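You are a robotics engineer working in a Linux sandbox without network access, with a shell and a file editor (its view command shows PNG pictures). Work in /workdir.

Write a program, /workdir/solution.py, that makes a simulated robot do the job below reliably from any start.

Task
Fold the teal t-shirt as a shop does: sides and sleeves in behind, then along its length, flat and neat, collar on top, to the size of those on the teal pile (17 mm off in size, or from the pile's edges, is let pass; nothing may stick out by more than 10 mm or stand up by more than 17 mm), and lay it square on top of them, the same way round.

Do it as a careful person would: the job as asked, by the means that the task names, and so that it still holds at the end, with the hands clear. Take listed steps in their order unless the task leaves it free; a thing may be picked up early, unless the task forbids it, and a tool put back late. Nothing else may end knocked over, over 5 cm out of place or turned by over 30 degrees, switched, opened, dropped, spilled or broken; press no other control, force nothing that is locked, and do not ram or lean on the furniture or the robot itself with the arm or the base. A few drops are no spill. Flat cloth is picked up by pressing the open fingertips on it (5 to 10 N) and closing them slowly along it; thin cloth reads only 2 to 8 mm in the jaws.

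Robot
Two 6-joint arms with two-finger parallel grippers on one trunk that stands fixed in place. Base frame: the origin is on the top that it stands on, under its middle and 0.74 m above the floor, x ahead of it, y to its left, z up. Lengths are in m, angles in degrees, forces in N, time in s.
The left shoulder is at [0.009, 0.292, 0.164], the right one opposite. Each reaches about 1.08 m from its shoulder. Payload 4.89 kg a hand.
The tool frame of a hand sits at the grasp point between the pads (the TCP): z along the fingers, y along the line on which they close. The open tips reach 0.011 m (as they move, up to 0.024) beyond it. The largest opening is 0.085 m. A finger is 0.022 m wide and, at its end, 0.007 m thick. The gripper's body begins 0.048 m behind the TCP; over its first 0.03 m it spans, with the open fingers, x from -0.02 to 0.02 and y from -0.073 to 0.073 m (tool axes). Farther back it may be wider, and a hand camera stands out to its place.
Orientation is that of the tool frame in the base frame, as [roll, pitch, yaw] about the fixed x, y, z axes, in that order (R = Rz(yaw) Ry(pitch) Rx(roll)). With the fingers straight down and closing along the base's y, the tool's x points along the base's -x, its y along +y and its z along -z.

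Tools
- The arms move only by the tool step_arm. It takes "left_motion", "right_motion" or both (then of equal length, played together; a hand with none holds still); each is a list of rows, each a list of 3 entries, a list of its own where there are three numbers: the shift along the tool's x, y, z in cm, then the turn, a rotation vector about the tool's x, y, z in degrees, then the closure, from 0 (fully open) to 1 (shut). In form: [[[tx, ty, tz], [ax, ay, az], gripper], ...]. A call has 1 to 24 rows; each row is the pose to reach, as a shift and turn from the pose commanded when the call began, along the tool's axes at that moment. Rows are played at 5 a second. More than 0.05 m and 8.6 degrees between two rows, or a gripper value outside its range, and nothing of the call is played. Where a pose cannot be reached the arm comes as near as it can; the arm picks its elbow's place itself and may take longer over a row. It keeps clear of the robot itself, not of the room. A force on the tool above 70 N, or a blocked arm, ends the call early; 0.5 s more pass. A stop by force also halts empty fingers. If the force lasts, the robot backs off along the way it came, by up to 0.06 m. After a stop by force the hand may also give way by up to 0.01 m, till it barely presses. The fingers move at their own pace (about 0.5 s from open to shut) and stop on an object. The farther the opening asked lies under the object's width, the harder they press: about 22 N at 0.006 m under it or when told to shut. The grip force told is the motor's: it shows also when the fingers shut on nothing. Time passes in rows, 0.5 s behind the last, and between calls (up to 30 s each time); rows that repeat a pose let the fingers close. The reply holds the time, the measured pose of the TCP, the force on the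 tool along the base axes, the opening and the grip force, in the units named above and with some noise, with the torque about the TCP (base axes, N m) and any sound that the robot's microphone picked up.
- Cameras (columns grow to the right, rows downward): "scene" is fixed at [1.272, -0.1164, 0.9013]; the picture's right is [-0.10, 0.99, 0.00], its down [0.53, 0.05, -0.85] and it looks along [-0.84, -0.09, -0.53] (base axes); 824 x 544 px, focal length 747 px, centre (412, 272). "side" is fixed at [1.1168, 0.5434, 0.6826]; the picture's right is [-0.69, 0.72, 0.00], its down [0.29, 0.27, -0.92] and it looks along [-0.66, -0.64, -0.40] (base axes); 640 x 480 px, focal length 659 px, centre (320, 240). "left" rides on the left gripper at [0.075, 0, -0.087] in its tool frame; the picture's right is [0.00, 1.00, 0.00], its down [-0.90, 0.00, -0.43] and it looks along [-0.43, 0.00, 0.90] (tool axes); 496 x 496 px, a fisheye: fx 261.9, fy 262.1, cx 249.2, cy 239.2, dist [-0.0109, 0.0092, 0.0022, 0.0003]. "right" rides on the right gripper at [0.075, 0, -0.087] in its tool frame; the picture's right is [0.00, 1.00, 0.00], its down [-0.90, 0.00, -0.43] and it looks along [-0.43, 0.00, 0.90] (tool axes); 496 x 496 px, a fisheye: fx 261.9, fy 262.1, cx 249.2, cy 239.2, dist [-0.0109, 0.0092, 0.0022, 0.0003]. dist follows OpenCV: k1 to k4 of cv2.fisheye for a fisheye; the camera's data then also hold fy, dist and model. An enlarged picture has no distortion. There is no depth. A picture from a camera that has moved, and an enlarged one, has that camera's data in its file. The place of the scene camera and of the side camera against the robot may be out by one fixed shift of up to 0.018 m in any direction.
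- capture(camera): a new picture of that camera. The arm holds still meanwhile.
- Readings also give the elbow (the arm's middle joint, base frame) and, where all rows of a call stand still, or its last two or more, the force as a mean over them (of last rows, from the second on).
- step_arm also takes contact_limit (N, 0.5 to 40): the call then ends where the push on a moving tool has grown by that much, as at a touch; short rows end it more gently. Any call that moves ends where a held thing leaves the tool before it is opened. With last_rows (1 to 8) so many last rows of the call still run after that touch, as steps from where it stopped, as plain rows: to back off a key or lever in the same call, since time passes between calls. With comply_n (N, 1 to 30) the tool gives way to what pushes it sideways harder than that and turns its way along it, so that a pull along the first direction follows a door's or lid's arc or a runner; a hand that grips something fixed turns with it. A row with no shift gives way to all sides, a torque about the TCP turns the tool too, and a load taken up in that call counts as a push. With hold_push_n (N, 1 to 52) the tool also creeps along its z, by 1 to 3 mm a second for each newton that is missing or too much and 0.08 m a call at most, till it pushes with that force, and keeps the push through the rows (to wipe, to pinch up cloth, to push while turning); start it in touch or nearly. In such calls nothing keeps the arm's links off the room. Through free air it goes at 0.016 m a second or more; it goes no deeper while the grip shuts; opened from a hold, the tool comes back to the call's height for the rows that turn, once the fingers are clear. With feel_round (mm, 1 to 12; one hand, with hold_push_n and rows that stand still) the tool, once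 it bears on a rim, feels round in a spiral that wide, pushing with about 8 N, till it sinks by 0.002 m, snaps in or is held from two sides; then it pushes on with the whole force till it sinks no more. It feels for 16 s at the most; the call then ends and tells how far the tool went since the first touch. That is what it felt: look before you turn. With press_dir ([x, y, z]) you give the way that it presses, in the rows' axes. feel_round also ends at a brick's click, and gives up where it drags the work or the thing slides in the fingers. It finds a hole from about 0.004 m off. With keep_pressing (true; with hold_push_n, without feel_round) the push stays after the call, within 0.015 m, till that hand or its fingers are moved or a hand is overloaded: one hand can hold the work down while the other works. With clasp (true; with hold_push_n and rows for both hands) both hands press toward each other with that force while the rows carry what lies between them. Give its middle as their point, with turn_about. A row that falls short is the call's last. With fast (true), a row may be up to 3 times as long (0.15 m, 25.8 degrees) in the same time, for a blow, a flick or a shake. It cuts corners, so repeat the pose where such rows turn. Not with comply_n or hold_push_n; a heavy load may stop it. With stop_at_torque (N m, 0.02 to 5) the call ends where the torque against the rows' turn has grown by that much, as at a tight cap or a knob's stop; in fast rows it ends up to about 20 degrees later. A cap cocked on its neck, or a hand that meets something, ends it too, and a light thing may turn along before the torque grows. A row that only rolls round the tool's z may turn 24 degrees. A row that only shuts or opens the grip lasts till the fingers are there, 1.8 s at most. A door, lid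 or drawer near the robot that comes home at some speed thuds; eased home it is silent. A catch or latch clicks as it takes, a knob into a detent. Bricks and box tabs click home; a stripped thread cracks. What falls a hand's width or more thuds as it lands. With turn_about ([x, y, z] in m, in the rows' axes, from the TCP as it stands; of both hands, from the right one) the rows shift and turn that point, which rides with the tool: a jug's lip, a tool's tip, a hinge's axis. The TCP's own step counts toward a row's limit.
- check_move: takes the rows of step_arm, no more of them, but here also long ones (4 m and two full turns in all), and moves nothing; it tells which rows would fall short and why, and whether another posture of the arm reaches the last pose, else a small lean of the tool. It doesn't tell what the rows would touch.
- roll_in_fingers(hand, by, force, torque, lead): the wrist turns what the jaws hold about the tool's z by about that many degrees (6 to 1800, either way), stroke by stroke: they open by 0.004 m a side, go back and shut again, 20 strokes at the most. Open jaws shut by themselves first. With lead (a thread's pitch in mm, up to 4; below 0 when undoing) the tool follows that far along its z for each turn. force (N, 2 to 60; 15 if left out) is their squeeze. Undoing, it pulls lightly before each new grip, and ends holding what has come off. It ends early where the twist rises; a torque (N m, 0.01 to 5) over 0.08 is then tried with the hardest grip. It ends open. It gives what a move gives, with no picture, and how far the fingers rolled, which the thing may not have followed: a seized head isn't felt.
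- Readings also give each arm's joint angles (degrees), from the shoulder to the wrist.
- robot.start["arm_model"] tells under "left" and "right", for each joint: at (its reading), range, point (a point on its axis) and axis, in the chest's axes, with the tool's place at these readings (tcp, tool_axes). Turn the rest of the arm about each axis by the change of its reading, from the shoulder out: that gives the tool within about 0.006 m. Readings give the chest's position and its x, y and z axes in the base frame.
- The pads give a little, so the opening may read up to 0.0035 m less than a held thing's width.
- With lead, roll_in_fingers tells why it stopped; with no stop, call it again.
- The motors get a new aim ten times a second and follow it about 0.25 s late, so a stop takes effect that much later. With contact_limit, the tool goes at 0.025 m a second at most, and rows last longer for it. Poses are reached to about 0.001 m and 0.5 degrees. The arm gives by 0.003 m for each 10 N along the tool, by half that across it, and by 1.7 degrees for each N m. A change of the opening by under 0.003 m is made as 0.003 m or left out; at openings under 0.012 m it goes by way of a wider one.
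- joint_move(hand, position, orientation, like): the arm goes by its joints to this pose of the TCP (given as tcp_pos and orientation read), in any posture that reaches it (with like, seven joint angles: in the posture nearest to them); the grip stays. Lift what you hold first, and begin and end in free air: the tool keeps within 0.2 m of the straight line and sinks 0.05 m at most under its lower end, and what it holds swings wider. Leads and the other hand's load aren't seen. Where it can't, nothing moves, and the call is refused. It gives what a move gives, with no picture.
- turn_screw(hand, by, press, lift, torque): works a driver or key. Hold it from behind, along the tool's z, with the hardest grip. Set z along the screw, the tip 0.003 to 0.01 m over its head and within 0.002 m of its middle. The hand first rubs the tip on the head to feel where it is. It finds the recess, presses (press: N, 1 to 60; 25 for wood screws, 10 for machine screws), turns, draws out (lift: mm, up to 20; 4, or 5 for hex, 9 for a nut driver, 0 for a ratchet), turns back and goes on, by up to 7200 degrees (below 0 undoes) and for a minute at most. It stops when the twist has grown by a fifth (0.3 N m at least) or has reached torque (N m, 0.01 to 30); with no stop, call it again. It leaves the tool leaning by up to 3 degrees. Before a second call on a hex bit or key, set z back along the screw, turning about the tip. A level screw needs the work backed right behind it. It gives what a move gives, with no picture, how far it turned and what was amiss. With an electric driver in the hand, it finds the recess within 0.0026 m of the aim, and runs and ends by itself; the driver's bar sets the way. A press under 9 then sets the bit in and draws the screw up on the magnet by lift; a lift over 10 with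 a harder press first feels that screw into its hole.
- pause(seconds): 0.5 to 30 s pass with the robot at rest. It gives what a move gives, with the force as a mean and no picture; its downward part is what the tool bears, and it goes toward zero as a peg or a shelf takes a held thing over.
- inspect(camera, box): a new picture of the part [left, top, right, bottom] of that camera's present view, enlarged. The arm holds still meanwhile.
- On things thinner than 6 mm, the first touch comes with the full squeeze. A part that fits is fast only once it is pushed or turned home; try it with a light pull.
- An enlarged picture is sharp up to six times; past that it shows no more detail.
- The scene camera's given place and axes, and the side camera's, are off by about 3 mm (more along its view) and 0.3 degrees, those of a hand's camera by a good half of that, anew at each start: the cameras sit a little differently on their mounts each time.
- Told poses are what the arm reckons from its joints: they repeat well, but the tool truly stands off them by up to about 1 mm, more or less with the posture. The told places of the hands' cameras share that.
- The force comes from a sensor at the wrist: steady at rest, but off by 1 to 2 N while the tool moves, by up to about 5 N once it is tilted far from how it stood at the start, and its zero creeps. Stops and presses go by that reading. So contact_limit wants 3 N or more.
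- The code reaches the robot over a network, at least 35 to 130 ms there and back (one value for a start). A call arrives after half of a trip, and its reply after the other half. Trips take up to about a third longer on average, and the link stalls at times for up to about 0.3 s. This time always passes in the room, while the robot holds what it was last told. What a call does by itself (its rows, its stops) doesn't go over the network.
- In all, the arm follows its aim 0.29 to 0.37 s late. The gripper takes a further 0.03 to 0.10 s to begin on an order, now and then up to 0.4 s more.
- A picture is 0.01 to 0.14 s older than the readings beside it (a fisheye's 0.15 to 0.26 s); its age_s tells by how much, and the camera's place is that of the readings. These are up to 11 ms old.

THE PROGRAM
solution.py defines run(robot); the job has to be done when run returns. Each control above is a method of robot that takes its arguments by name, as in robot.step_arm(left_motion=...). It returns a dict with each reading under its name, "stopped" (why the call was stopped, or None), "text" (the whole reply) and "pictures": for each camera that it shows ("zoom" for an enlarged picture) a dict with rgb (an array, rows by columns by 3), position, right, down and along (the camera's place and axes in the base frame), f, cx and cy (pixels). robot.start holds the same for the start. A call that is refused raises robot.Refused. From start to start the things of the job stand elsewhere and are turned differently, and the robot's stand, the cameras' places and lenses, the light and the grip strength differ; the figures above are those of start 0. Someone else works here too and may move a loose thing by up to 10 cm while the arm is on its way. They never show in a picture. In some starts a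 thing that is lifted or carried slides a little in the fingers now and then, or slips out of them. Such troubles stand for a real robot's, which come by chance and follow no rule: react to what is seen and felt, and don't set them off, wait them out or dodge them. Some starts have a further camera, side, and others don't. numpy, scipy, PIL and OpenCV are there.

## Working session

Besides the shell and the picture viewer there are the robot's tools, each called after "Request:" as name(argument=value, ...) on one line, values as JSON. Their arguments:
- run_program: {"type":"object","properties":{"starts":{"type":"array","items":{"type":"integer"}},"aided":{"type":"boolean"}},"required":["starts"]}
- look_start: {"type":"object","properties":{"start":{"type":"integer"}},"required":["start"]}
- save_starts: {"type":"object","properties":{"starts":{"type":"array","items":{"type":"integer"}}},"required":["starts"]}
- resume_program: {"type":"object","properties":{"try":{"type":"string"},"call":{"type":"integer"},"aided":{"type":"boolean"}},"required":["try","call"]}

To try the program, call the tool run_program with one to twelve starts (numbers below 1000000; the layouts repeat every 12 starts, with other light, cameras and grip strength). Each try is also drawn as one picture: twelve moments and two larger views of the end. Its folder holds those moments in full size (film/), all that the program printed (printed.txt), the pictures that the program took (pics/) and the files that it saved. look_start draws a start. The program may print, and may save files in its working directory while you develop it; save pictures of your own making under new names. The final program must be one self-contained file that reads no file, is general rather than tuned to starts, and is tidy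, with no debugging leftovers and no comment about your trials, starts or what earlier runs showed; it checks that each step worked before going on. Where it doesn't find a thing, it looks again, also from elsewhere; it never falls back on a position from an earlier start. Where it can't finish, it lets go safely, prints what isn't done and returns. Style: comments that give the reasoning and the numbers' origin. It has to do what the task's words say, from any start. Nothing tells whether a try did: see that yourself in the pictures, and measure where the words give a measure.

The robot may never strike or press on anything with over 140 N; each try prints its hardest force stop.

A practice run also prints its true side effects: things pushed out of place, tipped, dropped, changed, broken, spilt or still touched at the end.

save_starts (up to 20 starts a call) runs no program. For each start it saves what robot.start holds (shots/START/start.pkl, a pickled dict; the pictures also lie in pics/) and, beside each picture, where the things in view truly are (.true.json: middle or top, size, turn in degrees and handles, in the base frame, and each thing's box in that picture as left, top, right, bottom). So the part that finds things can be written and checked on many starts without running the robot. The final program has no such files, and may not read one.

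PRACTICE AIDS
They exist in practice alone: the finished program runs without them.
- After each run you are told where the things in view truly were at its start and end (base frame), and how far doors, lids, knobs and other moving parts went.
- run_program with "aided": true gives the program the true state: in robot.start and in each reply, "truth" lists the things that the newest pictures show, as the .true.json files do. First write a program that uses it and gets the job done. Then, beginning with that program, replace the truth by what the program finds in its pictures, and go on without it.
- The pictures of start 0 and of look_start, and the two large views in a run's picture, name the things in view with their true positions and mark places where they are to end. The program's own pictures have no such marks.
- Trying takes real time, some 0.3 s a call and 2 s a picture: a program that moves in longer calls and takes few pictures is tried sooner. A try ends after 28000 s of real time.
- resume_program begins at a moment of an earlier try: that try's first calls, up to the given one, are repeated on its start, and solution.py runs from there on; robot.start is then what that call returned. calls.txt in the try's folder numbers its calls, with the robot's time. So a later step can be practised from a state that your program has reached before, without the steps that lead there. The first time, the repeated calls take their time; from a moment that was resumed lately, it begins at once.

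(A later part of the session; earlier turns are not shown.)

```bash
cd /workdir; cat src/see.py
```

```text
# ---------------------------------------------------------------- seeing

CELL = 0.0012        # an enlarged picture of the whole shirt has about this much to a pixel
SPACING = 0.002      # between the points of an outline


def project(picture, places, z):
    """The pixels of places at height z, and whether the picture shows them."""
    offset = np.dstack([np.real(places), np.imag(places), z + 0 * np.real(places)]) - picture['position']
    x, y, depth = (offset @ np.asarray(picture[axis]) for axis in ('right', 'down', 'along'))
    if picture.get('model') == 'fisheye':
        angle = np.arctan2(np.hypot(x, y), depth)
        bent = angle * np.polyval([*picture['dist'][::-1], 1], angle ** 2)
        scale, shown = bent / np.maximum(np.hypot(x, y), 1e-9), angle < 1.08
    else:
        scale, shown = 1 / np.maximum(depth, 1e-6), depth > 0.01
    u = picture['cx'] + picture['f'] * x * scale
    v = picture['cy'] + picture.get('fy', picture['f']) * y * scale
    rows, columns = picture['rgb'].shape[:2]
    return u, v, shown & (u >= 0) & (u <= columns - 1) & (v >= 0) & (v <= rows - 1)


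def area(line):
    """The area inside a closed line, positive where it runs anticlockwise."""
    return np.sum(np.conj(line) * np.roll(line, -1)).imag / 2


def resample(corners):
    """Evenly spaced points along a closed line, anticlockwise."""
    corners = corners if area(corners) > 0 else corners[::-1]
    closed = np.r_[corners, corners[0]]
    run = np.r_[0, np.cumsum(np.abs(np.diff(closed)))]
    return np.interp(np.arange(0, run[-1], SPACING), run, closed)


def tangents(line):
    return way(np.roll(line, -3) - np.roll(line, 3))


def symmetric(half):
    """The whole outline of a shape from the corners of its left half."""
    return resample(np.r_[half, np.conj(half[::-1])])


def distance_to(polygon, places):
    """How far each place lies outside the polygon (below 0 inside)."""
    contour = xy(polygon).astype(np.float32)
    return -np.array([cv2.pointPolygonTest(contour, (p.real, p.imag), True) for p in np.atleast_1d(places)])


def hull(places):
    return cv2.convexHull(xy(places).astype(np.float32))[:, 0] @ np.array([1, 1j])


class View:
    """Pictures from one place, laid flat on the level z around `centre`, and sorted by colour."""

    def __init__(self, pictures, z, centre, half, cell=CELL):
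        self.z, self.cell, self.corner = z, cell, centre + half
        self.eye = np.asarray(pictures[0]['position'])
        self.grid = (self.corner - np.arange(0, 2 * half.real, cell)[:, None]
                     - 1j * np.arange(0, 2 * half.imag, cell))
        self.rgb = np.zeros((*self.grid.shape, 3), np.uint8)
        self.shown = np.zeros(self.grid.shape, bool)
        for picture in pictures:          # the enlarged one comes last and covers the wide one
            u, v, shown = project(picture, self.grid, z)
            laid = cv2.remap(picture['rgb'], u.astype(np.float32), v.astype(np.float32), cv2.INTER_LINEAR)
            self.rgb[shown] = laid[shown]
            self.shown |= shown
        # Log ratios to green do not depend on brightness; the grey top takes out the colour cast.
        level = cv2.GaussianBlur(self.rgb.astype(np.float32), (0, 0), 0.8) + 2
        red, blue = np.log(level[..., 0] / level[..., 1]), np.log(level[..., 2] / level[..., 1])
        top = (level[..., 1] > 60) & (red > -0.15) & (blue > -0.45) & (self.grid.real < 0.5)
        if top.sum() > 100:
            top &= red - blue <= np.percentile((red - blue)[top], 60)
            red, blue = red - np.median(red[top]), blue - np.median(blue[top])
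        # Measured so (red, blue): teal (-0.6, 0.05), the arms' blue caps (-0.3, 0.13), the
        # print's cheese (0.1, -0.7) and crust (0.27, -0.6), floor tiles (0.4, -0.5).
        lit = level[..., 1] > 14
        self.teal = lit & (red + np.minimum(blue, 0) < -0.27) & (red < 0) & (blue < 0.03 - 0.17 * red)
        self.cheese = lit & (blue < -0.25) & (red < -0.3 * blue) & (red >= 0)
        self.crust = lit & (blue < -0.28) & (red < -0.6 * blue) & (red >= -0.3 * blue)
        self.floor = lit & (red > 0.2) & (red >= -0.6 * blue)
        near_cheese = cv2.distanceTransform((~self.cheese).astype(np.uint8), cv2.DIST_L2, 3) * cell
        self.crust &= near_cheese < 0.03

    def cells(self, places):
        """Column and row of places."""
        return np.round(xy((self.corner - places) / self.cell)[..., ::-1]).astype(np.int32)

    def inside(self, polygon):
        return cv2.fillPoly(np.zeros(self.grid.shape, np.uint8), [self.cells(polygon)], 1) > 0

    def covered_by(self, polygon, height):
        """What an upright block on that polygon hides on this view's level."""
        eye = complex(*self.eye[:2])
        return hull(np.concatenate([eye + (polygon - eye) * (self.eye[2] - self.z) / (self.eye[2] - z)
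                                    for z in (0, height)]))

    def outlines(self, mask, least):
        """The outer lines of the patches of more than `least` square metres, largest first."""
        mask = cv2.morphologyEx(mask.astype(np.uint8), cv2.MORPH_CLOSE, np.ones((3, 3)))
        mask = cv2.morphologyEx(mask, cv2.MORPH_OPEN, np.ones((3, 3)))
        found = []
        for contour in cv2.findContours(mask, cv2.RETR_EXTERNAL, cv2.CHAIN_APPROX_NONE)[0]:
            if cv2.contourArea(contour) * self.cell ** 2 > least:
                line = self.grid[contour[:, 0, 1], contour[:, 0, 0]]
                found.append(resample((np.roll(line, 1) + 2 * line + np.roll(line, -1)) / 4))
        return sorted(found, key=area, reverse=True)

    def cloth(self):
        return self.teal | self.cheese | self.crust

    def print_area(self, outline):
        """How much of the print's cheese shows inside an outline (square metres)."""
        return np.sum(self.cheese & self.inside(outline)) * self.cell ** 2


class Outline:
    """The line round a piece of cloth, to which patterns are fitted."""

    TURN = 0.012     # in matching, an edge that is a radian askew counts as this far off

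    def __init__(self, points):
        self.points, self.along = points, tangents(points)
        self.tree = cKDTree(np.c_[xy(points), xy(self.TURN * self.along)])

    def corners(self):
        """(place, direction into the cloth, angle) of each corner, judged over 0.024 m each way."""
        ahead, behind = (np.roll(self.points, k) - self.points for k in (-12, 12))
        angle = degrees(behind / ahead) % 360
        sharpest = np.min([np.roll(angle, k) for k in range(-8, 9)], axis=0)
        return [(self.points[i], way(ahead[i]) * heading(angle[i] / 2), angle[i])
                for i in np.flatnonzero((angle < 145) & (angle <= sharpest))]

    def fit(self, points, along, origin, turn, gates=(0.03, 0.02, 0.012, 0.008, 0.008)):
        """Shift and turn a pattern (origin + turn * points) onto the line, by nearest points.

        Returns origin, turn and how far each of the pattern's points is left from the line.
        """
        for gate in (*gates, None):
            placed = origin + turn * points
            off, nearest = self.tree.query(np.c_[xy(placed), xy(self.TURN * turn * along)])
            if gate is None:
                return origin, turn, off
            normal, middle = 1j * self.along[nearest], placed.mean()
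            weight = 1 / (1 + (off / gate) ** 4)
            system = np.c_[xy(normal), (10j * (placed - middle) / normal).real]
            target = ((self.points[nearest] - placed) / normal).real
            x, y, spin = np.linalg.solve((system.T * weight) @ system + np.eye(3), (system.T * weight) @ target)
            origin = middle + (origin - middle) * np.exp(10j * spin) + complex(x, y)
            turn = turn * np.exp(10j * spin)

    def outermost(self, place, outward, within):
        """The point near `place` that reaches farthest along `outward`, or None."""
        near = self.points[np.abs(self.points - place) < within]
        return near[np.argmax((near / outward).real)] if len(near) else None


def agreement(off):
    """1 for a pattern that lies on the line, falling to 0 as it is left more than 0.008 m off."""
    return np.mean(1 / (1 + (off / 0.008) ** 4))


# The flat shirt, measured from above. The real part runs from the hem's middle to the collar.
HEM, ARMPIT, CUFF, SLEEVE, NECK = 0.158j, 0.252 + 0.158j, 0.236 + 0.192j, 0.30 + 0.24j, 0.415 + 0.05j
SHIRT = symmetric(np.array([HEM, ARMPIT, CUFF, SLEEVE, 0.367 + 0.132j, 0.403 + 0.057j, NECK,
                            0.404 + 0.03j, 0.40 + 0.005j]))
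SHIRT_ALONG = tangents(SHIRT)


class Corner:
    """A corner of the pattern as found on an outline, near where (origin, turn) expects it.

    The cloth shears by several degrees without a wrinkle, so each corner is fitted by itself.
    `score` tells how much of the edge within `reach` of it has the pattern's shape.
    """

    def __init__(self, outline, corner, origin, turn, within, reach=0.11):
        middle = int(reach / SPACING)
        index = (np.argmin(np.abs(SHIRT - corner)) + np.arange(-middle, middle + 1)) % len(SHIRT)
        points, along = SHIRT[index], SHIRT_ALONG[index]
        inward = way(way(points[middle + 15] - corner) + way(points[middle - 15] - corner))
        self.score, self.place, self.inward = 0.0, None, turn * inward
        for place, bisector, _ in outline.corners():
            if abs(place - origin - turn * corner) > within:
                continue
            for guess in (turn, bisector / inward):
                at, turned, off = outline.fit(points, along, place - guess * corner, guess, (0.02, 0.015, 0.01, 0.008))
                tip = outline.outermost(at + turned * corner, -turned * inward, 0.025)
                score = agreement(off)
                if tip is not None and abs(degrees(turned / turn)) < 35 and score > self.score:
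                    self.score, self.place, self.inward = score, tip, turned * inward


def fit_shirt(outline):
    """Origin, turn and agreement of the whole pattern where it suits the outline best."""
    centre, fits = outline.points.mean(), []
    for turn in heading(np.arange(0, 360, 20)):
        origin, turn, off = outline.fit(SHIRT[::4], SHIRT_ALONG[::4], centre - turn * SHIRT.mean(), turn,
                                        (0.06, 0.04, 0.03, 0.02, 0.015, 0.015))
        fits.append((origin, turn, agreement(off / 2)))
    return max(fits, key=lambda fit: fit[2])


# A shirt of the pile seen from above, about its middle; the real part points to its collar.
PILE_HALF = 0.1145 + 0.0945j
PILE_BOX = np.array([PILE_HALF, -np.conj(PILE_HALF), -PILE_HALF, np.conj(PILE_HALF)])
PIZZA = symmetric(np.array([-0.108 + 0.002j, -0.021 + 0.043j, -0.018 + 0.048j, -0.012 + 0.05j,
                            -0.005 + 0.048j, -0.002 + 0.042j]))
PIZZA_ALONG = tangents(PIZZA)


def find_piles(view):
    """(middle, direction of the collar) of each whole print with a folded shirt's worth of teal round it."""
    found, cloth = [], view.cloth()
    for line in view.outlines(view.cheese | view.crust, 0.003):
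        patch = view.inside(line)
        if area(line) > 0.01 or min(np.sum(patch & view.crust), np.sum(patch & view.cheese)) < 10:
            continue
        turn = way(view.grid[patch & view.crust].mean() - view.grid[patch & view.cheese].mean())
        middle, turn, off = Outline(line).fit(PIZZA, PIZZA_ALONG, line.mean() - turn * PIZZA.mean(), turn)
        round_it = view.inside(middle + turn * PILE_BOX * 0.85) & view.shown & ~patch
        if agreement(off * 1.5) > 0.8 and cloth[round_it].mean() > 0.85:
            found.append((middle, turn))
    return found


def front_edge(view, y):
    """The x at which the top ends ahead of the robot around y, or None where no floor shows."""
    strip = view.shown & (np.abs(view.grid.imag - y) < 0.15)
    share = (view.floor & strip).sum(1) / np.maximum(strip.sum(1), 20)
    x = view.grid[:, 0].real
    beyond = x[(share > 0.5) & (x > 0.4)]
    return beyond.min() if len(beyond) * view.cell > 0.02 else None
```

```bash
cd /workdir; cat src/job.py
```

```text
# ---------------------------------------------------------------- the job

PILE_TOP = 0.042     # two shirts of 0.021 m
WIDTH, LENGTH = 0.187, 0.224      # of the packet aimed at
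STRIP = symmetric(np.array([0.5j * WIDTH, 0.385 + 0.5j * WIDTH, 0.403 + 0.057j, NECK, 0.404 + 0.03j, 0.40 + 0.005j]))
PACKET = symmetric(np.array([0.5j * WIDTH, LENGTH - 0.03 + 0.5j * WIDTH, LENGTH + 0.05j, LENGTH - 0.015 + 0.005j]))


def own(hand, corner):
    """That corner of the pattern on this hand's side, with the collar towards the robot."""
    return corner if hand == 'right' else np.conj(corner)


def bite(place, inward, depth=0.022, like=0.0):
    """A grip on an edge: one finger `depth` in on the cloth, the other 0.008 m off it on the top.

    Deeper bites gather a bunch that stays in the cloth.
    """
    return place + depth * inward, inward, depth + 0.008, like


def parked(hand, work=0j):
    """Out of the way of the other hand, which works at that place."""
    return pose(0.42 + 1j * SIDE[hand] * max(0.5, SIDE[hand] * work.imag + 0.35), 0.3, opening=0.04)


class Job:
    def __init__(self, robot):
        self.arms = Arms(robot)
        self.pile = None            # its middle and the direction of its collar
        self.front = 0.56           # the top's front edge, or as much of a deeper top as is used
        self.shirt_at = None        # where to look for the shirt first
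        self.pile_top = PILE_TOP
        self.chance = np.random.default_rng(0)      # so that a grip that failed is not tried over and over

    # ------------------------------------------------------------ looking

    def look(self, centre, half, z=0.003, holder=None, height=0.38):
        """A view of the top around `centre` from straight above; the other arm goes out of the way."""
        arms = self.arms
        if holder:
            hand = OTHER[holder]
        else:       # near the middle the hand that is farther in looks, so that the arms do not cross
            hand = min(HANDS, key=lambda h: arms.place(h).real - 1.5 * SIDE[h] * centre.imag)
        # The camera sits 0.075 m on the robot's side of the fingers.
        above = pose(np.clip(centre.real, 0.2, 0.42) + 0.08 + 1j * centre.imag, height, opening=0.04)
        rise = {h: arms.moved(h, up=max(0, 0.14 - arms.height(h))) for h in HANDS}
        ways = {hand: [rise[hand], above]}
        if not holder and abs(arms.place(OTHER[hand]) - parked(OTHER[hand])[:2] @ [1, 1j]) > 0.02:
            middle = (rise[OTHER[hand]] + parked(OTHER[hand])) / 2
            ways = {hand: [rise[hand], rise[hand] + pose(0j, 0.05), above],
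                    OTHER[hand]: [rise[OTHER[hand]], middle, parked(OTHER[hand])]}
        arms.move(ways)
        wide = arms.picture(hand)
        u, v, _ = project(wide, centre + np.array([half, -half, np.conj(half), -np.conj(half)]), z)
        last = wide['rgb'].shape[0] - 1
        box = [int(np.clip(edge, 0, last)) for edge in (u.min(), v.min(), u.max(), v.max())]
        self.pictures = [wide, arms.picture(hand, box)]
        return View(self.pictures, z, centre, half + 0.06 + 0.1j)

    def survey(self):
        """Look over the whole top from both hands; returns their wide pictures."""
        arms = self.arms
        arms.move({hand: [arms.moved(hand, up=max(0, 0.2 - arms.height(hand))),
                          pose(0.4 + 0.34j * SIDE[hand], 0.38, opening=0.04)] for hand in HANDS})
        return [arms.picture(hand) for hand in HANDS]

    def pile_box(self, margin=0.0):
        middle, turn = self.pile
        return middle + turn * (PILE_BOX + margin * (np.sign(PILE_BOX.real) + 1j * np.sign(PILE_BOX.imag)))

    def look_at_pile(self):
        """Measure the pile closely; someone may have moved it by 0.1 m since it was last seen."""
        for shift in (0, 0.08, -0.1j, 0.1j):
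            self.look(self.pile[0] + shift, 0.16 + 0.16j, self.pile_top, height=0.3)
            if self.update_pile(self.pictures):
                log_pile(self)  #D
                return
        raise Trouble('the pile is not to be seen')

    def update_pile(self, pictures):
        seen = find_piles(View(pictures, self.pile_top - 0.003, self.pile[0], 0.24 + 0.24j))
        seen = [pile for pile in seen if abs(pile[0] - self.pile[0]) < 0.14]
        if seen:
            self.pile = min(seen, key=lambda pile: abs(pile[0] - self.pile[0]))
        return bool(seen)

    def get_bearings(self):
        """Find the pile, the top's front edge and the shirt."""
        pictures = self.survey()
        for place in (None, 0.3 + 0j, 0.3 + 0.62j, 0.3 - 0.62j):
            if place is not None:
                self.look(place, 0.25 + 0.25j)
                pictures.append(self.pictures[0])
            piles = [pile for picture in pictures
                     for pile in find_piles(View([picture], PILE_TOP - 0.003, 0.35 + 0j, 0.35 + 0.9j, 0.002))]
            if piles:
                break
        else:
            raise Trouble('no pile was found')
        self.pile = piles[0]
        views = [View([picture], 0.0, 0.35 + 0j, 0.35 + 0.9j, 0.002) for picture in pictures]
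        self.front = min([0.56] + [edge for edge in (front_edge(view, 0) for view in views) if edge])
        self.locate_shirt(views)
        log('bearings', self.pile, self.front, self.shirt_at, self.work_y())  #D

    def shirt_outlines(self, view):
        """The outlines of cloth in the view, without the pile (its lower shirt stands out a little)."""
        pile = view.inside(view.covered_by(self.pile_box(0.015), PILE_TOP))
        return view.outlines(view.cloth() & ~pile, 0.008)

    def locate_shirt(self, views):
        lines = [line for view in views for line in self.shirt_outlines(view)]
        if not lines:
            raise Trouble('the shirt is not to be seen')
        self.shirt_at = max(lines, key=area).mean()

    def look_at_shirt(self, z=0.003, half=0.25 + 0.27j, holder=None, height=0.38):
        """The view and the outline of the shirt, which is searched for if it has gone."""
        for again in (False, True, True):
            if again:
                self.locate_shirt([View([picture], 0.0, 0.35 + 0j, 0.35 + 0.9j, 0.002) for picture in self.survey()])
            view = self.look(self.shirt_at, half, z, holder, height)
            self.update_pile(self.pictures[:1])
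            lines = self.shirt_outlines(view)
            if lines:
                line = min(lines, key=lambda line: abs(line.mean() - self.shirt_at))
                log_view(self, view, line)  #D
                if holder or abs(line.mean() - self.shirt_at) < 0.15:
                    return view, Outline(line)
            elif holder:
                break
        raise Trouble('the shirt is not where it should be')

    def work_y(self):
        """The y nearest the middle at which the spread shirt clears the pile by a finger's room."""
        hem = self.front - 0.02
        room = np.r_[hem - SHIRT[::8], hem + SLEEVE.imag * np.array([1j, -1j])]
        box = self.pile_box()
        return next((y for y in np.arange(0, 0.2, 0.01) * -np.sign(self.pile[0].imag)
                     if distance_to(box, room + 1j * y).min() > 0.045), -0.2 * np.sign(self.pile[0].imag))

    # ------------------------------------------------------------ spreading the shirt

    def take_loose_corner(self, outline):
        """Pinch a corner that sticks out of the heap, clear of the pile; returns the hand."""
        centre = outline.points.mean()
        corners = outline.corners() + [(place, way(centre - place), 180) for place in outline.points[::25]]
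        corners = [corner for corner in corners if corner[0].real < self.front - 0.015
                   and distance_to(self.pile_box(), corner[0])[0] > 0.07 and abs(corner[0]) > 0.1]
        corners.sort(key=lambda corner: corner[2] / 2000 - abs(corner[0] - centre) + self.chance.uniform(0, 0.01)
                     + max(0, 0.2 - abs(corner[0].real + 1j * abs(corner[0].imag) - BASE)))
        for place, inward, _ in corners:
            for hand in ('right', 'left'):
                grip = bite(place, inward)
                if len(grips(hand, *grip)[0]) and abs(place - BASE.real - 1j * SIDE[hand] * BASE.imag) < 0.8:
                    self.arms.move({OTHER[hand]: parked(OTHER[hand], place)})
                    self.arms.pinch({hand: grip}, hover=0.13)
                    return hand
        raise Trouble('no corner of the shirt can be reached')

    def take_far_end(self, holder):
        """Hang the shirt from one hand, lay its tail down and pinch the very end with the other.

        What hangs lowest is the corner farthest from the first: a sleeve's tip or a hem corner.
        """
        arms, hand, side = self.arms, OTHER[holder], SIDE[holder]
        tail = 0.36 + 1j * (self.work_y() - 0.16 * side)
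        # No two corners are more than 0.5 m apart, so at 0.56 m the shirt hangs free. Going down
        # as fast as along lays it out without dragging.
        hung = pose(tail, 0.56)
        arms.move({holder: [arms.moved(holder, up=0.25), hung, hung, hung],
                   hand: [parked(hand), pose(tail + 0.06 - 0.36j * side, 0.3, opening=0.04)]})
        arms.move({holder: [pose(tail + 0.02j * side, 0.5), pose(tail + 0.1j * side, 0.44),
                            pose(tail + 0.38j * side, 0.18, lean=-20j * side)]}, step=[0.03, 0.04, 0.047])
        self.shirt_at = tail - 0.03 + 0.05j * side
        _, outline = self.look_at_shirt(half=0.17 + 0.2j, holder=holder, height=0.3)
        line = outline.points
        i = np.argmax(np.abs(line - arms.place(holder)))
        inward = way(way(line[(i + 14) % len(line)] - line[i]) + way(line[i - 14] - line[i])
                     + 0.3 * way(line.mean() - line[i]))
        arms.pinch({hand: bite(line[i], inward)})

    def pair(self, x, z, span, lean=0.0):
        """Poses for both hands side by side over the work place."""
        return {hand: pose(x + 1j * (self.y + SIDE[hand] * span / 2), z, lean=complex(lean)) for hand in HANDS}

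    def follow(self, *pairs, **options):
        self.arms.move({hand: [pair[hand] for pair in pairs] for hand in HANDS}, **options)

    def hang_taut(self):
        """Lift the shirt with both hands and spread them till it is just taut; returns their span."""
        arms, self.y = self.arms, self.work_y()
        span = min(0.44, norm(arms.pose['left'][:3] - arms.pose['right'][:3]))
        self.follow({hand: arms.moved(hand, up=0.05) for hand in HANDS}, *[self.pair(0.36, 0.4, span)] * 4)

        def pull():
            return (arms.force('right') - arms.force('left'))[1]
        slack = pull()
        while span < 0.55:
            span += 0.02
            self.follow(*[self.pair(0.36, 0.4, span)] * 3)
            log('span', span, pull() - slack)  #D
            if pull() - slack > 2:      # the two readings part by about 4 N for 0.015 m of stretch
                log('taut', span, pull() - slack)  #D
                return span - (pull() - slack) / 270 - 0.004
        raise Trouble('a hand has lost the shirt')

    def take_far_corners(self, outline):
        """Get hold of two corners that are as far apart as the shirt allows; returns their span."""
        hand = self.take_loose_corner(outline)
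        for _ in range(3):
            self.take_far_end(hand)
            span = self.hang_taut()
            if span > 0.43:
                return span
            self.arms.move({hand: [self.arms.moved(hand, by * 1j * SIDE[hand], opening=0.04) for by in (0, 0.1)]})
            hand = OTHER[hand]
        raise Trouble('the shirt is tangled')

    def lay_outwards(self, span):
        """Lay the shirt down with the hands going away from the robot; they keep hold."""
        end = self.front - 0.035
        start = max(0.22, end - 0.31)
        self.follow(*[self.pair(start, 0.37, span)] * 4)
        self.follow(self.pair(start + 0.02, 0.29, span, -10), self.pair(end, 0.012, span, -20), step=[0.03, 0.04])
        self.shirt_at = end - 0.17 + 1j * self.y

    def lay_by_sleeves(self):
        """Lay the shirt, held by both sleeves, on its face with the collar towards the robot."""
        taut, hem = self.hang_taut(), self.front - 0.02
        name = V['lays'].pop(0) if V['lays'] else V['lay']; slack, path, lean = LAYS[name]; log('LAY', name)  #D
        span, start, end = taut - slack, hem + 0.02, hem - 0.31
        last = max(span, taut - 0.025)
        self.follow(*[self.pair(start + 0.01, 0.39, span, -20)] * 4)
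        if path == 'diag':
            self.follow(self.pair(start - 0.015, 0.325, span, -20), self.pair(end, 0.02, span, lean), self.pair(end, 0.011, last, lean),
                    step=[0.025, 0.035, 0.03])
        else:
            back = path
            self.follow(self.pair(start - 0.015, 0.325, span, -20), self.pair(end + 0.06, 0.13, span, lean), self.pair(end + 0.06 + back, 0.02, span, lean), self.pair(end, 0.011, last, lean),
                    step=[0.025, 0.035, 0.03, 0.03])
        self.arms.let_go({hand: 1j * SIDE[hand] for hand in HANDS})
        self.shirt_at = hem - 0.21 + 1j * self.y

    def take_sleeves(self, span, keeper):
        """From a hold on two far corners, get each sleeve's tip into its own hand.

        Held by a sleeve and the opposite hem corner, the shirt lies down folded once, with the
        other sleeve flat on the robot's side. If its print is down, the held sleeve is in the
        right hand for the job. `keeper` is a hand known to hold a sleeve, or None.
        """
        arms = self.arms
        for _ in range(5):
            self.lay_outwards(span)
            held = {hand: arms.place(hand) for hand in HANDS}
            arms.let_go({hand: 1j * SIDE[hand] for hand in HANDS if hand != keeper})
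            if keeper:
                arms.move({keeper: arms.moved(keeper, lean=-10 - 30j * SIDE[keeper])})
            view, outline = self.look_at_shirt(holder=keeper, height=0.34)

            def expected(left, right, corner):
                turn = way((held['right'] - held['left']) / (right - left))
                origin = (held['left'] + held['right'] - turn * (left + right)) / 2
                return Corner(outline, corner, origin, turn, 0.13, 0.19)

            def again(hand, inward):
                return bite(outline.outermost(held[hand], -inward, 0.06) or held[hand], inward)
            sleeves = {'left': expected(np.conj(SLEEVE), HEM, SLEEVE),
                       'right': expected(np.conj(HEM), SLEEVE, np.conj(SLEEVE))}
            hems = {hand: expected(SLEEVE, np.conj(SLEEVE), np.conj(own(OTHER[hand], HEM))) for hand in HANDS}
            hand = keeper or max(HANDS, key=lambda h: max(sleeves[h].score, hems[h].score))
            free, sleeve, hem, printed = OTHER[hand], sleeves[hand], hems[hand], view.print_area(outline.points)
            log('diagonal', keeper, [c.score for c in (*sleeves.values(), *hems.values())], printed * 1e4)  #D
            if hem.score > max(0.7, sleeve.score + 0.1):        # held by both sleeves
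                grips = {free: bite(hem.place, hem.inward)}
                arms.pinch(grips if keeper else {**grips, hand: again(hand, -1j * SIDE[hand])})
            elif sleeve.score > 0.65 and printed < 2e-4:
                grips = {free: bite(sleeve.place, sleeve.inward)}
                arms.pinch(grips if keeper else {**grips, hand: again(hand, heading(-110 * SIDE[hand]))})
                return
            else:
                if keeper:
                    arms.let_go({keeper: 1j * SIDE[keeper]})
                if sleeve.score <= 0.65:
                    raise Trouble('no sleeve came to lie flat')
                arms.move({free: [arms.moved(free, up=0.05), parked(free)]})       # print up: the sleeves must change hands
                arms.pinch({hand: bite(sleeve.place, sleeve.inward)})
                self.take_far_end(hand)
            keeper, span = hand, self.hang_taut()
        raise Trouble('the sleeves could not be told apart')

    def spread(self):
        """Get the shirt flat on its face, collar towards the robot; returns its origin and turn."""
        arms = self.arms
        for _ in range(V.get('rounds', 5)):
            view, outline = self.look_at_shirt()
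            origin, turn, fit = fit_shirt(outline)
            tips, hems, necks = ({hand: Corner(outline, own(hand, corner), origin, turn, 0.05) for hand in HANDS}
                                 for corner in (SLEEVE, HEM, NECK))
            good = [hand for hand in HANDS if tips[hand].score > 0.72]
            face_down = fit > 0.5 and abs(degrees(-turn)) < 35 and view.print_area(outline.points) < 2e-4
            log('lie', fit, degrees(-turn), face_down, [[c.score for c in d.values()] for d in (tips, hems, necks)], area(outline.points) / area(SHIRT))  #D
            found = min(tip.score for tip in tips.values()) > 0.4 and min(hem.score for hem in hems.values()) > 0.7
            if face_down and found:
                if (len(good) == 2 and min(neck.score for neck in necks.values()) > 0.7
                        and area(outline.points) > 0.9 * area(SHIRT) and not V['lays']):
                    origin = np.mean([corner.place for corner in hems.values()])
                    return origin, way(np.mean([corner.place for corner in necks.values()]) - origin), outline
                arms.pinch({hand: bite(tips[hand].place, -turn * own(hand, 1j)) for hand in HANDS})
            elif face_down and good and hems[OTHER[good[0]]].score > 0.5:
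                keeper, hem = good[0], hems[OTHER[good[0]]]
                arms.pinch({keeper: bite(tips[keeper].place, tips[keeper].inward),
                            OTHER[keeper]: bite(hem.place, hem.inward)})
                self.take_sleeves(self.hang_taut(), keeper)
            else:
                self.take_sleeves(self.take_far_corners(outline), None)
            self.lay_by_sleeves()
        raise Trouble('the shirt did not come to lie flat')

    # ------------------------------------------------------------ folding

    def roll_over(self, goals, clearance, level):
        """Draw the held edges to their goals low over the shirt, and let go at height `level`.

        Kept low, the flap stays taut and the fold rolls along; from a high arc it falls in pleats.
        """
        arms = self.arms
        shift = {hand: goal - arms.place(hand) for hand, goal in goals.items()}
        arms.move({hand: [arms.moved(hand, part * by, up) for part, up in (
            (min(0.2, clearance / abs(by)), clearance), (0.75, clearance + 0.7 * level), (1, level))]
            for hand, by in shift.items()}, step=0.028)
        arms.let_go({hand: way(by) for hand, by in shift.items()})

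    def fold_sides(self, origin, turn, outline):
        """Fold each side in with its sleeve; returns the origin, turn and outline of the strip."""
        for _ in range(4):
            for hand in HANDS:
                outward = turn * own(hand, 1j)
                tip, hem = (Corner(outline, own(hand, corner), origin, turn, 0.035) for corner in (SLEEVE, HEM))
                spots = {}
                if tip.score > 0.6:
                    spots[hand] = bite(tip.place, -outward, 0.018)
                if hem.score > 0.4:     # a finger's half width up from the hem
                    spots[OTHER[hand]] = bite(hem.place + 0.013 * turn, -outward, 0.018)
                if spots:
                    break
            else:
                break
            self.arms.pinch(spots, hover=0.06, scoop=V['scoop'])
            self.roll_over({h: spot[0] - 2 * outward * (((spot[0] - origin) / outward).real - WIDTH / 2 - 0.004)
                            for h, spot in spots.items()}, 0.03, 0.008)
            _, outline = self.look_at_shirt()
            log_edges('side', outline, origin, turn)  #D
        origin, turn, off = outline.fit(STRIP, tangents(STRIP), origin, turn)
        log('strip', agreement(off), off.max(), distance_to(origin + turn * STRIP, outline.points).max())  #D
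        if distance_to(origin + turn * STRIP, outline.points).max() > 0.03:
            raise Trouble('the sides are not folded in neatly')
        return origin, turn, outline

    def fold_length(self, origin, turn, outline):
        """Fold the collar end over the hem; returns the fold's middle and the collar's direction."""
        local = (outline.points - origin) / turn
        collar = local.real.max()
        spots, goals = {}, {}
        for hand in HANDS:
            across = own(hand, 0.075j)
            shoulder = local.real[np.abs(local.imag - across.imag) < 0.004].max()
            spots[hand] = (origin + turn * (shoulder - 0.022 + across), -turn, 0.036, -90.0 * SIDE[hand])
            # The fold's roll, 0.028 m thick, takes up 0.016 m more than a sharp crease would.
            goals[hand] = spots[hand][0] - turn * (2 * LENGTH + 0.016 - 2 * (collar - shoulder + 0.022))
        self.arms.pinch(spots, 0.004)
        self.roll_over(goals, V.get('clear', 0.06), 0.016)
        return origin + turn * (collar - LENGTH - 0.016), -turn

    def look_at_packet(self, fold, turn, z=0.015):
        """The folded shirt's fold, direction and outline, from the two sides and the fold."""
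        self.shirt_at = fold + turn * LENGTH / 2
        _, outline = self.look_at_shirt(z, 0.16 + 0.16j, height=0.3)
        plain = PACKET.real < LENGTH - 0.06
        fold, turn, off = outline.fit(PACKET[plain], tangents(PACKET)[plain],
                                      outline.points.mean() - turn * PACKET.mean(), turn)
        log_edges('packet', outline, fold, turn)  #D
        return fold, turn, outline

    # ------------------------------------------------------------ onto the pile

    def slide(self, start, shifts, angle, height, force):
        """Press both open fingertips on a folded thing and slide and turn it over the smooth top."""
        hand = 'left' if (start + shifts[-1] / 2).imag > 0 else 'right'
        self.arms.move({OTHER[hand]: parked(OTHER[hand])})
        self.arms.press(hand, pose(start, height, -angle / 2 - 20 * SIDE[hand], opening=WIDEST), force)
        self.arms.move({hand: [self.arms.moved(hand) + pose(shift, 0, angle * (k + 1) / len(shifts))
                               for k, shift in enumerate(shifts)]}, step=0.03, exact=len(shifts))
        self.arms.move({hand: self.arms.moved(hand, up=0.08)})

    def holds(self, fold, turn):
        """The packet's end that hangs lowest, the direction from it to the hands, and each hand's place in that measure."""
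        end, ahead = (fold + turn * LENGTH, -turn) if V['hold'] == 'C' else (fold, turn)
        back = dict(A=0.07, B=0.075, C=0.028)[V['hold']]
        across = 0.072j * np.sign(ahead.real)
        return end, ahead, {hand: LENGTH - back + SIDE[hand] * across for hand in HANDS}

    def laying(self, middle, turn):
        """Waypoints that lay the hanging packet on a pile there."""
        end, ahead, holds = self.holds(middle - turn * (LENGTH / 2), turn)
        ways = {}
        for hand, hold in holds.items():
            yaw = degrees(turn * np.sign(turn.real)) - (0 if V.get('hold') == 'B' else 90 * SIDE[hand])
            ways[hand] = [pose(end + ahead * (along + 1j * hold.imag), PILE_TOP + up, yaw) for along, up in (
                (-0.008, hold.real + 0.05), (-0.005, hold.real + 0.005), (0.6 * hold.real, 0.4 * hold.real + 0.022), (hold.real, 0.008))]
        return ways

    def can_lay(self, middle, turn):
        ways = self.laying(middle, turn)
        rows, worst = self.arms.plan(ways, start={hand: ways[hand][0] + pose(0j, 0.1) for hand in HANDS})
        return worst < 0.002 and max(norm(rows[hand][:, 4:6]).max() for hand in HANDS) < 30

    def carry(self, fold, turn):
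        arms = self.arms
        end, ahead, holds = self.holds(fold, turn)
        square = degrees(turn * np.sign(turn.real))
        if V.get('hold') == 'B':
            arms.pinch({hand: (end + ahead * hold, -1j * ahead * np.sign(hold.imag), 0.04, square) for hand, hold in holds.items()}, 0.006)
        else:
            arms.pinch({hand: (end + ahead * hold, -ahead, LENGTH - hold.real + (0.014 if V['hold'] == 'C' else -0.008), square - 90 * SIDE[hand]) for hand, hold in holds.items()}, 0.006)
        shots(self, (*xy(fold + turn * 0.11), 0.02))  #D
        arms.move({hand: [arms.moved(hand, -ahead * hold.real * part, hold.real * up) for part, up in ((0.15, 0.4), (0.6, 0.9), (1, 1.6))]
                   for hand, hold in holds.items()}, step=0.03)
        ways = self.laying(*self.pile)
        arms.move({hand: [points[0]] * 4 for hand, points in ways.items()}, step=0.035)
        shots(self, arms.pose['left'][:3] / 2 + arms.pose['right'][:3] / 2 - [0, 0, 0.1])  #D
        arms.move({hand: points[1:] for hand, points in ways.items()}, step=0.02)
        arms.let_go({hand: 1j * self.pile[1] * np.sign(hold.imag) if V.get('hold') == 'B' else ahead / turn * self.pile[1] for hand, hold in holds.items()})

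    def place(self, fold, turn):
        fold, turn, _ = self.look_at_packet(fold, turn)
        shots(self, (*xy(fold + turn * 0.11), 0.02))  #D
        home = self.pile
        shifts = sorted((x - 1j * y * np.sign(home[0].imag) for x in np.arange(0, 0.13, 0.03) for y in np.arange(0, 0.46, 0.05)), key=abs)
        shift = next((s for s in shifts if (self.pile_box() + s).real.max() < self.front and self.can_lay(home[0] + s, home[1])), None)
        log('shift', shift)  #D
        if shift is None:
            raise Trouble('the pile is out of reach')
        box = self.pile_box() + shift
        stage = next(p for p in 0.34 - 1j * np.arange(0, 0.4, 0.01) * np.sign(home[0].imag) if distance_to(box, p)[0] > 0.17)
        middle = fold + turn * LENGTH / 2
        self.slide(middle, [stage - middle], degrees(home[1] / turn), 0.022, 4)
        for _ in range(3):
            if abs(home[0] + shift - self.pile[0]) < 0.02:
                break
            rest = home[0] + shift - self.pile[0]
            self.slide(self.pile[0], [rest.real + 0j, 1.05 * rest], degrees(home[1] / self.pile[1]), PILE_TOP + 0.006, 5)
            self.pile = (home[0] + shift, home[1])
            self.look_at_pile()
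        fold, turn, _ = self.look_at_packet(stage - home[1] * LENGTH / 2, home[1])
        self.look_at_pile()
        self.carry(fold, turn)
        view = self.look(self.pile[0], 0.16 + 0.16j, PILE_TOP + 0.012, height=0.3)
        log_view(self, view, view.outlines(view.cloth(), 0.01)[0]); log_pile(self)  #D
        log_edges('placed', Outline(view.outlines(view.cloth(), 0.01)[0]), self.pile[0] - self.pile[1] * PILE_HALF.real, self.pile[1])  #D
        shots(self, (*xy(self.pile[0]), 0.05))  #D
        self.pile_top += 0.021
        V['tries'] = 0  #D
        self.push_pile_to(home[0])

    def push_pile_to(self, goal):
        """Push the pile by its lowest shirt, first across, then along; two open fingers keep it straight."""
        arms = self.arms
        for axis, half in ((1j, PILE_HALF.imag), (1, PILE_HALF.real)):
            middle, turn = self.pile
            rest = ((goal - middle) / (axis * turn)).real
            if abs(rest) < 0.015:
                continue
            hand, ahead = 'left' if middle.imag > 0 else 'right', np.sign(rest) * axis * turn
            yaw = (degrees(ahead) + 90 - 30 * SIDE[hand]) % 180 - 90 + 30 * SIDE[hand]
            arms.move({OTHER[hand]: parked(OTHER[hand])})
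            arms.move({hand: [pose(middle + (along - half - 0.004) * ahead, z, yaw, 25 * ahead, WIDEST) for along, z in (
                (-0.03, 0.14), (-0.03, 0), (abs(rest), 0), (abs(rest) - 0.03, 0), (abs(rest) - 0.04, 0.14))]},
                step=[0.047, 0.04, 0.02, 0.03, 0.047], exact=4)
            self.pile = (middle + abs(rest) * ahead, turn)
            self.look_at_pile()
            shots(self, (*xy(self.pile[0]), 0.05))  #D

    def recover(self):
        """Let go of everything and lift the hands clear."""
        arms = self.arms
        for _ in range(2):
            try:
                arms.move({hand: [arms.moved(hand, opening=0.04),
                                  arms.moved(hand, up=max(0, 0.16 - arms.height(hand)), opening=0.04)] for hand in HANDS})
                return
            except Trouble:
                continue

    def run(self):
        self.get_bearings()
        for _ in range(V.get('tries', 3)):
            try:
                self.place(*self.fold_length(*self.fold_sides(*self.spread())))
                return
            except Trouble as trouble:
                log('TROUBLE', trouble)  #D
                self.recover()
                if not V['tries']: return  #D


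def run(robot):
    debug_start(robot)  #D
    Job(robot).run()
```

```bash
cd /workdir; cat dev/debug.py dev/keys.py dev/var.py dev/build.sh dev/dry.py dev/vs.py dev/rep.py; ls runs | tail -40
```

```text
import time, traceback
V={}; _N=[0,time.time()]
def _f(x):
    if isinstance(x,(complex,np.complexfloating)): return '%.3f%+.3fj'%(x.real,x.imag)
    if isinstance(x,(float,np.floating)): return '%.3f'%x if abs(x)<10 else '%.1f'%x
    if isinstance(x,(list,tuple,np.ndarray)): return '('+' '.join(map(_f,x))+')'
    return str(x)
def log(*a):
    with open('log.txt','a') as o: o.write(' '.join(map(_f,a))+'\n')
def log_step(s,aims,missed):
    R=s.reply; _N.append(0); del _N[3:]
    log('  step',len(next(iter(aims.values()))),'t',R['clock'],'real',round(time.time()-_N[1]),R['stopped'] or '','err',missed,*[(h[0],R[h+'_tcp_pos'],np.round(s.force(h),1).tolist().__repr__(),'%.4f'%s.width(h)) for h in aims])
    if missed>0.01 or R['stopped']: log('TEXT',[l[:200] for l in R['text'].split('\n') if 'short' in l])
def truth(job,name='teal t-shirt'):
    return [t for t in (getattr(job.arms,'seen',None) or []) if t['name']==name]
def log_view(job,view,line):
    im=np.ascontiguousarray(view.rgb[:,:,::-1]); _N[0]+=1
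    cv2.polylines(im,[view.cells(line)],True,(0,255,255),1)
    for t in truth(job):
        log('TRUTH view',_N[0],'t',job.arms.reply['clock'],t['own_corners'],t['neck'],'top',t['top_z'],'open',t['lies_open'],'rect',[abs(complex(*t['corners'][k][:2])-complex(*t['corners'][k+1][:2])) for k in(0,1)])
        for k,p in enumerate(t['own_corners']+[t['neck']]): cv2.putText(im,str(k),tuple(map(int,view.cells(np.array([complex(*p[:2])]))[0]+[-5,5])),0,0.5,(0,0,255),2)
    if not truth(job): log('view',_N[0],'t',job.arms.reply['clock'])
    cv2.imwrite('v%02d.jpg'%_N[0],im,[cv2.IMWRITE_JPEG_QUALITY,92])
def log_pile(job):
    log('pile',job.pile[0],degrees(job.pile[1]),[(t['centre'],t['yaw']+90) for t in truth(job,'folded teal t-shirt')])
def log_edges(name,outline,o,r):
    L=(outline.points-o)/r; out=[]
    for s in np.arange(0.02,L.real.max()-0.03,0.04):
        k=np.abs(L.real-s)<0.004
        if k.any(): out.append('%d/%d'%(L.imag[k].min()*1e3,L.imag[k].max()*1e3))
    ends=['%d/%d'%(L.real[k].min()*1e3,L.real[k].max()*1e3) for t in(-0.08,-0.05,0,0.05,0.08) for k in[np.abs(L.imag-t)<0.004] if k.any()]
    log('EDGES',name,o,degrees(r),'sides',*out,'ends',*ends)
def shots(job,c,r=0.17):
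    for cam,pic in _CAMS.items():
        u,v,_=project(pic,np.array([complex(c[0],c[1])]),c[2]); u,v=u.item(),v.item(); k=r*pic['f']/norm(np.array(c)-pic['position']); H,W=pic['rgb'].shape[:2]
        box=[int(max(0,u-k)),int(max(0,v-k*0.8)),int(min(W-1,u+k)),int(min(H-1,v+k*0.8))]
        if box[2]-box[0]>40 and box[3]-box[1]>40:
            p=job.arms.picture(cam,box); _N[0]+=1; cv2.imwrite('s%02d.jpg'%_N[0],p['rgb'][:,:,::-1])
    for t in truth(job): log('TRUTH shot',_N[0],'top',t['top_z'])
_CAMS={}
def debug_start(robot):
    for c in('scene','side'):
        if c in robot.start.get('pictures',{}): _CAMS[c]=robot.start['pictures'][c]
    V.update(variants(robot)); log('V',V)
_run=run
def run(robot):
    try: _run(robot)
    except Exception: log(traceback.format_exc())
KEYS={(0.56, 0.08, 0.34, 0.58, -0.46, 0.35): 0, (0.47, 0.08, 0.35, 0.56, -0.37, 0.29): 1, (0.46, 0.1, 0.36, 0.54, -0.32, 0.32): 2, (0.38, -0.06, 0.33, 0.38, -0.48, 0.37): 3, (0.53, 0.59, 0.3, 0.39, 0.04, 0.35): 4, (0.47, -0.09, 0.27, 0.42, -0.53, 0.27): 5, (0.52, 0.22, 0.35, 0.52, -0.2, 0.33): 6, (0.4, 0.55, 0.3, 0.47, 0.05, 0.3): 7, (0.55, 0.13, 0.32, 0.47, -0.38, 0.33): 8, (0.56, 0.26, 0.3, 0.51, -0.24, 0.26): 9, (0.55, 0.28, 0.35, 0.52, -0.21, 0.27): 10, (0.6, 0.16, 0.28, 0.53, -0.32, 0.28): 11, (0.64, 0.1, 0.27, 0.58, -0.43, 0.36): 12, (0.54, 0.14, 0.32, 0.68, -0.44, 0.28): 13, (0.56, 0.07, 0.31, 0.52, -0.39, 0.35): 14, (0.56, -0.05, 0.32, 0.4, -0.51, 0.3): 15, (0.42, 0.5, 0.28, 0.47, 0.0, 0.26): 16, (0.47, -0.09, 0.32, 0.37, -0.48, 0.28): 17, (0.5, 0.25, 0.35, 0.6, -0.3, 0.33): 18, (0.42, 0.44, 0.36, 0.47, 0.01, 0.27): 19, (0.54, 0.16, 0.27, 0.64, -0.46, 0.32): 20, (0.49, 0.26, 0.3, 0.53, -0.19, 0.32): 21, (0.53, 0.17, 0.36, 0.52, -0.21, 0.37): 22, (0.55, 0.11, 0.29, 0.54, -0.33, 0.35): 23, (0.54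, 0.15, 0.26, 0.65, -0.48, 0.27): 24, (0.55, 0.12, 0.26, 0.52, -0.33, 0.28): 25, (0.55, 0.09, 0.31, 0.61, -0.49, 0.32): 26, (0.38, -0.05, 0.34, 0.42, -0.53, 0.27): 27, (0.48, 0.53, 0.34, 0.39, 0.03, 0.34): 28, (0.39, -0.01, 0.37, 0.41, -0.6, 0.33): 29, (0.52, 0.21, 0.34, 0.61, -0.24, 0.34): 30, (0.44, 0.59, 0.33, 0.38, 0.07, 0.28): 31, (0.6, 0.13, 0.26, 0.52, -0.37, 0.28): 32, (0.53, 0.19, 0.36, 0.54, -0.16, 0.36): 33, (0.65, 0.29, 0.3, 0.63, -0.35, 0.28): 34, (0.64, 0.09, 0.29, 0.61, -0.35, 0.34): 35, (0.62, 0.19, 0.3, 0.61, -0.37, 0.37): 36, (0.55, 0.13, 0.3, 0.53, -0.42, 0.36): 37, (0.55, 0.09, 0.35, 0.49, -0.28, 0.29): 38, (0.39, -0.03, 0.34, 0.45, -0.57, 0.33): 39}
def start_no(robot):
    p=np.array(robot.start['left_tcp_pos']+robot.start['right_tcp_pos']); k=min(KEYS,key=lambda k:np.abs(p-k).max())
    return KEYS[k] if np.abs(p-k).max()<0.008 else -1
LAYS=dict(B=(0.04,'diag',-25),C=(0.08,'diag',-25),D=(0.01,0.0,-25),E=(0.04,0.02,-25),F=(0.01,'diag',-48),G=(0.04,'diag',-48))
def variants(robot):
    try: n=start_no(robot)
    except Exception: n=0
    L=list('BDCFEG'); L=L[n%6:]+L[:n%6]
    return dict(n=n,tries=2,rounds=10,scoop=[1,0][n%2],hold='ABC'[n%3],clear=[0.04,0.07,0.11][(n//2)%3],lays=L[:5],lay=L[5] if n%2 else 'B')
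cd /workdir; cat src/arm.py src/see.py src/job.py dev/keys.py dev/debug.py dev/var.py $1 > solution.py
"""dry run of solution.py on a kinematic robot with drawn pictures (only to catch slips in the code)"""
import sys,os,time
os.makedirs('/workdir/tmp/dry',exist_ok=True); os.chdir('/workdir/tmp/dry')
exec(open('/workdir/solution.py').read()); exec(open('/workdir/dev/fake.py').read())
P=[(0.38,-0.281,90),(0.381,-0.301,95),(0.304,-0.369,90),(0.363,-0.465,88),(0.252,0.621,-94),(0.315,-0.534,83),(0.277,-0.248,119),(0.264,0.654,-84),(0.377,-0.329,82),(0.214,0.226,-74),(0.284,-0.27,107),(0.38,-0.338,80)]
W={}
class Drawn(Fake):
    def step_arm(s,**k):
        R=Fake.step_arm(s,**k); span=R['left_tcp_pos'][1]-R['right_tcp_pos'][1]
        R['right_contact_force']=[0,max(0,span-0.465)*270,7. if R['right_tcp_pos'][2]<0.029+(W.get('zz',0)) else 0]
        R['left_contact_force']=[0,0,7. if R['left_tcp_pos'][2]<0.029+W.get('zz',0) else 0]
        for h in HANDS:
            if k.get(h+'_motion'): s.state[h+'_gripper_width']=R[h+'_gripper_width']=max(0.003,WIDEST*(1-k[h+'_motion'][-1][2]))
        return R
    def capture(s,camera):
        h=camera if camera in HANDS else 'left'
        R=Rot.from_euler('xyz',s.state[h+'_orientation'],degrees=True)
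        p=dict(position=np.array(s.state[h+'_tcp_pos'])+R.apply([0.075,0,-0.087]),right=np.array([0,1.,0]),down=np.array([1.,0,0]),along=np.array([0,0,-1.]),f=330.,cx=400,cy=400)
        p['rgb']=im=np.full((800,800,3),170,np.uint8)
        def draw(poly,z,col):
            u,v,_=project(p,poly,z); cv2.fillPoly(im,[np.round(np.c_[u.ravel(),v.ravel()]*16).astype(np.int32)],col,shift=4)
        m,r=W['pile']; z=W['top']-0.003
        draw(m+r*PILE_BOX,z,(66,120,126)); draw(m+r*PIZZA,z,(200,150,80)); draw(m+r*PIZZA[PIZZA.real<-0.022],z,(220,200,90))
        if W['shirt'] is not None: draw(W['shirt'],0.003,(66,120,126))
        return dict(pictures={camera:p})
def after(name,f):
    g=getattr(Job,name)
    def h(self,*a,**k):
        r=g(self,*a,**k); f(self,*a); return r
    setattr(Job,name,h)
_look=Job.look_at_shirt
def look2(self,*a,**k):
    if k.get('half')==0.17+0.2j:
        hp=self.arms.place(k['holder']); W['shirt']=hp+way(self.shirt_at-hp)*np.array([0.1+0.05j,0.3+0.06j,0.4,0.3-0.06j,0.1-0.05j])
    return _look(self,*a,**k)
Job.look_at_shirt=look2
def diag(self,span):
    l,r=(self.arms.place(h) for h in HANDS); t=way((r-l)/(HEM-np.conj(SLEEVE))); S=(l+r-t*(HEM+np.conj(SLEEVE)))/2+t*SHIRT; W['shirt']=S[S.real<l.real]
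after('lay_outwards',diag)
def flat(self): W['o']=self.front-0.02+1j*self.y; W['shirt']=W['o']-SHIRT; W['k']=0
after('lay_by_sleeves',flat)
def roll(self,*a):
    W['k']+=1; S=SHIRT
    if W['k']==1: W['shirt']=W['o']-(S.real+1j*np.maximum(S.imag,-WIDTH/2))
    if W['k']==2: W['shirt']=W['o']-STRIP
    if W['k']==3: W['shirt']=W['o']-0.175+PACKET
after('roll_over',roll)
def slid(self,start,shifts,angle,height,force):
    if height>0.03: W['pile']=(W['pile'][0]+shifts[-1]/1.05,W['pile'][1]*heading(angle))
    else: W['shirt']=start+shifts[-1]+(W['shirt']-start)*heading(angle)
    W["zz"]=0.025 if height<0.03 or W["zz"] else 0
after('slide',slid)
def carried(self,*a): W['shirt']=None
after('carry',carried)
_push=Job.push_pile_to
def push(self,g):
    W['top']=0.063; lp=Job.look_at_pile
    def lp2(s): W['pile']=s.pile; lp(s)
    Job.look_at_pile=lp2; _push(self,g); Job.look_at_pile=lp
Job.push_pile_to=push
for n in map(int,sys.argv[1:]):
    x,y,a=P[n]; W.update(pile=(complex(x,y),heading(a+90)),top=0.042,zz=0,shirt=0.3-0.02j*np.sign(y)*3+np.array([0.1,0.07j,-0.08+0.05j,-0.08-0.05j,-0.07j]))
    open('log.txt','w').close(); t=time.process_time(); R=Drawn(n); run(R)
    print('==',n,'sim',round(R.state['clock']),'cpu',round(time.process_time()-t,1)); os.system("grep -v '^  step' log.txt | grep -v '^view' | cut -c1-220"+(" | grep -A30 -E 'STRAIN|TROUBLE|Trace' | grep -vE '^(EDGES|lie|taut|pinched|pile|diagonal|strip)'" if len(sys.argv)>2 else ''))
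"""python3 dev/vs.py TAG height pattern [starts] [cols] -> tmp/a.png"""
import cv2,numpy as np,glob,sys,re
tag=sys.argv[1]; h=int(sys.argv[2]); pat=sys.argv[3]; only=sys.argv[4].split(',') if len(sys.argv)>4 and sys.argv[4]!='all' else None
Wd=int(sys.argv[5]) if len(sys.argv)>5 else 1900
rows=[]
for d in sorted(glob.glob(f'/workdir/runs/{tag}*'),key=lambda d:int(re.findall(r'\d+',d)[-1])):
    n=d.split('start')[-1]
    if only and n not in only: continue
    fs=sorted(glob.glob(d+'/'+pat),key=lambda f:int(re.findall(r'\d+',f)[-1])); row=[]
    for f in fs:
        im=cv2.imread(f); im=cv2.resize(im,(int(im.shape[1]*h/im.shape[0]),h),interpolation=cv2.INTER_AREA); cv2.putText(im,n+' '+f.split('/')[-1][:-4],(3,14),0,0.5,(0,0,255),2)
        if sum(i.shape[1] for i in row)+im.shape[1]>Wd: rows.append(np.hstack(row)); row=[]
        row.append(im)
    if row: rows.append(np.hstack(row))
W=max(r.shape[1] for r in rows)
out=np.vstack([np.pad(r,((0,0),(0,W-r.shape[1]),(0,0))) for r in rows]); cv2.imwrite('/workdir/tmp/a.png',out); print(out.shape)
class Ed:
    def __init__(s,f): s.f='/workdir/src/'+f; s.s=open(s.f).read()
    def rep(s,a,b):
        assert s.s.count(a)==1,(a,s.s.count(a)); s.s=s.s.replace(a,b); s.save()
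    def cut(s,a,z,b):
        assert s.s.count(a)==1,(a,s.s.count(a)); i=s.s.index(a); j=s.s.index(z,i+1); s.s=s.s[:i]+b+s.s[j:]; s.save()
    def save(s): open(s.f,'w').write(s.s)
009_start2
009_start3
009_start4
009_start5
009_start6
009_start7
009_start8
009_start9
010_start10
011_start10
012_start10
013_start10
014_start10
015_start10
016_start10
017_start10
018_start0
018_start1
018_start10
018_start11
018_start2
018_start3
018_start4
018_start5
018_start6
018_start7
018_start8
018_start9
019_start0
019_start1
019_start10
019_start11
019_start2
019_start3
019_start4
019_start5
019_start6
019_start7
019_start8
019_start9
```

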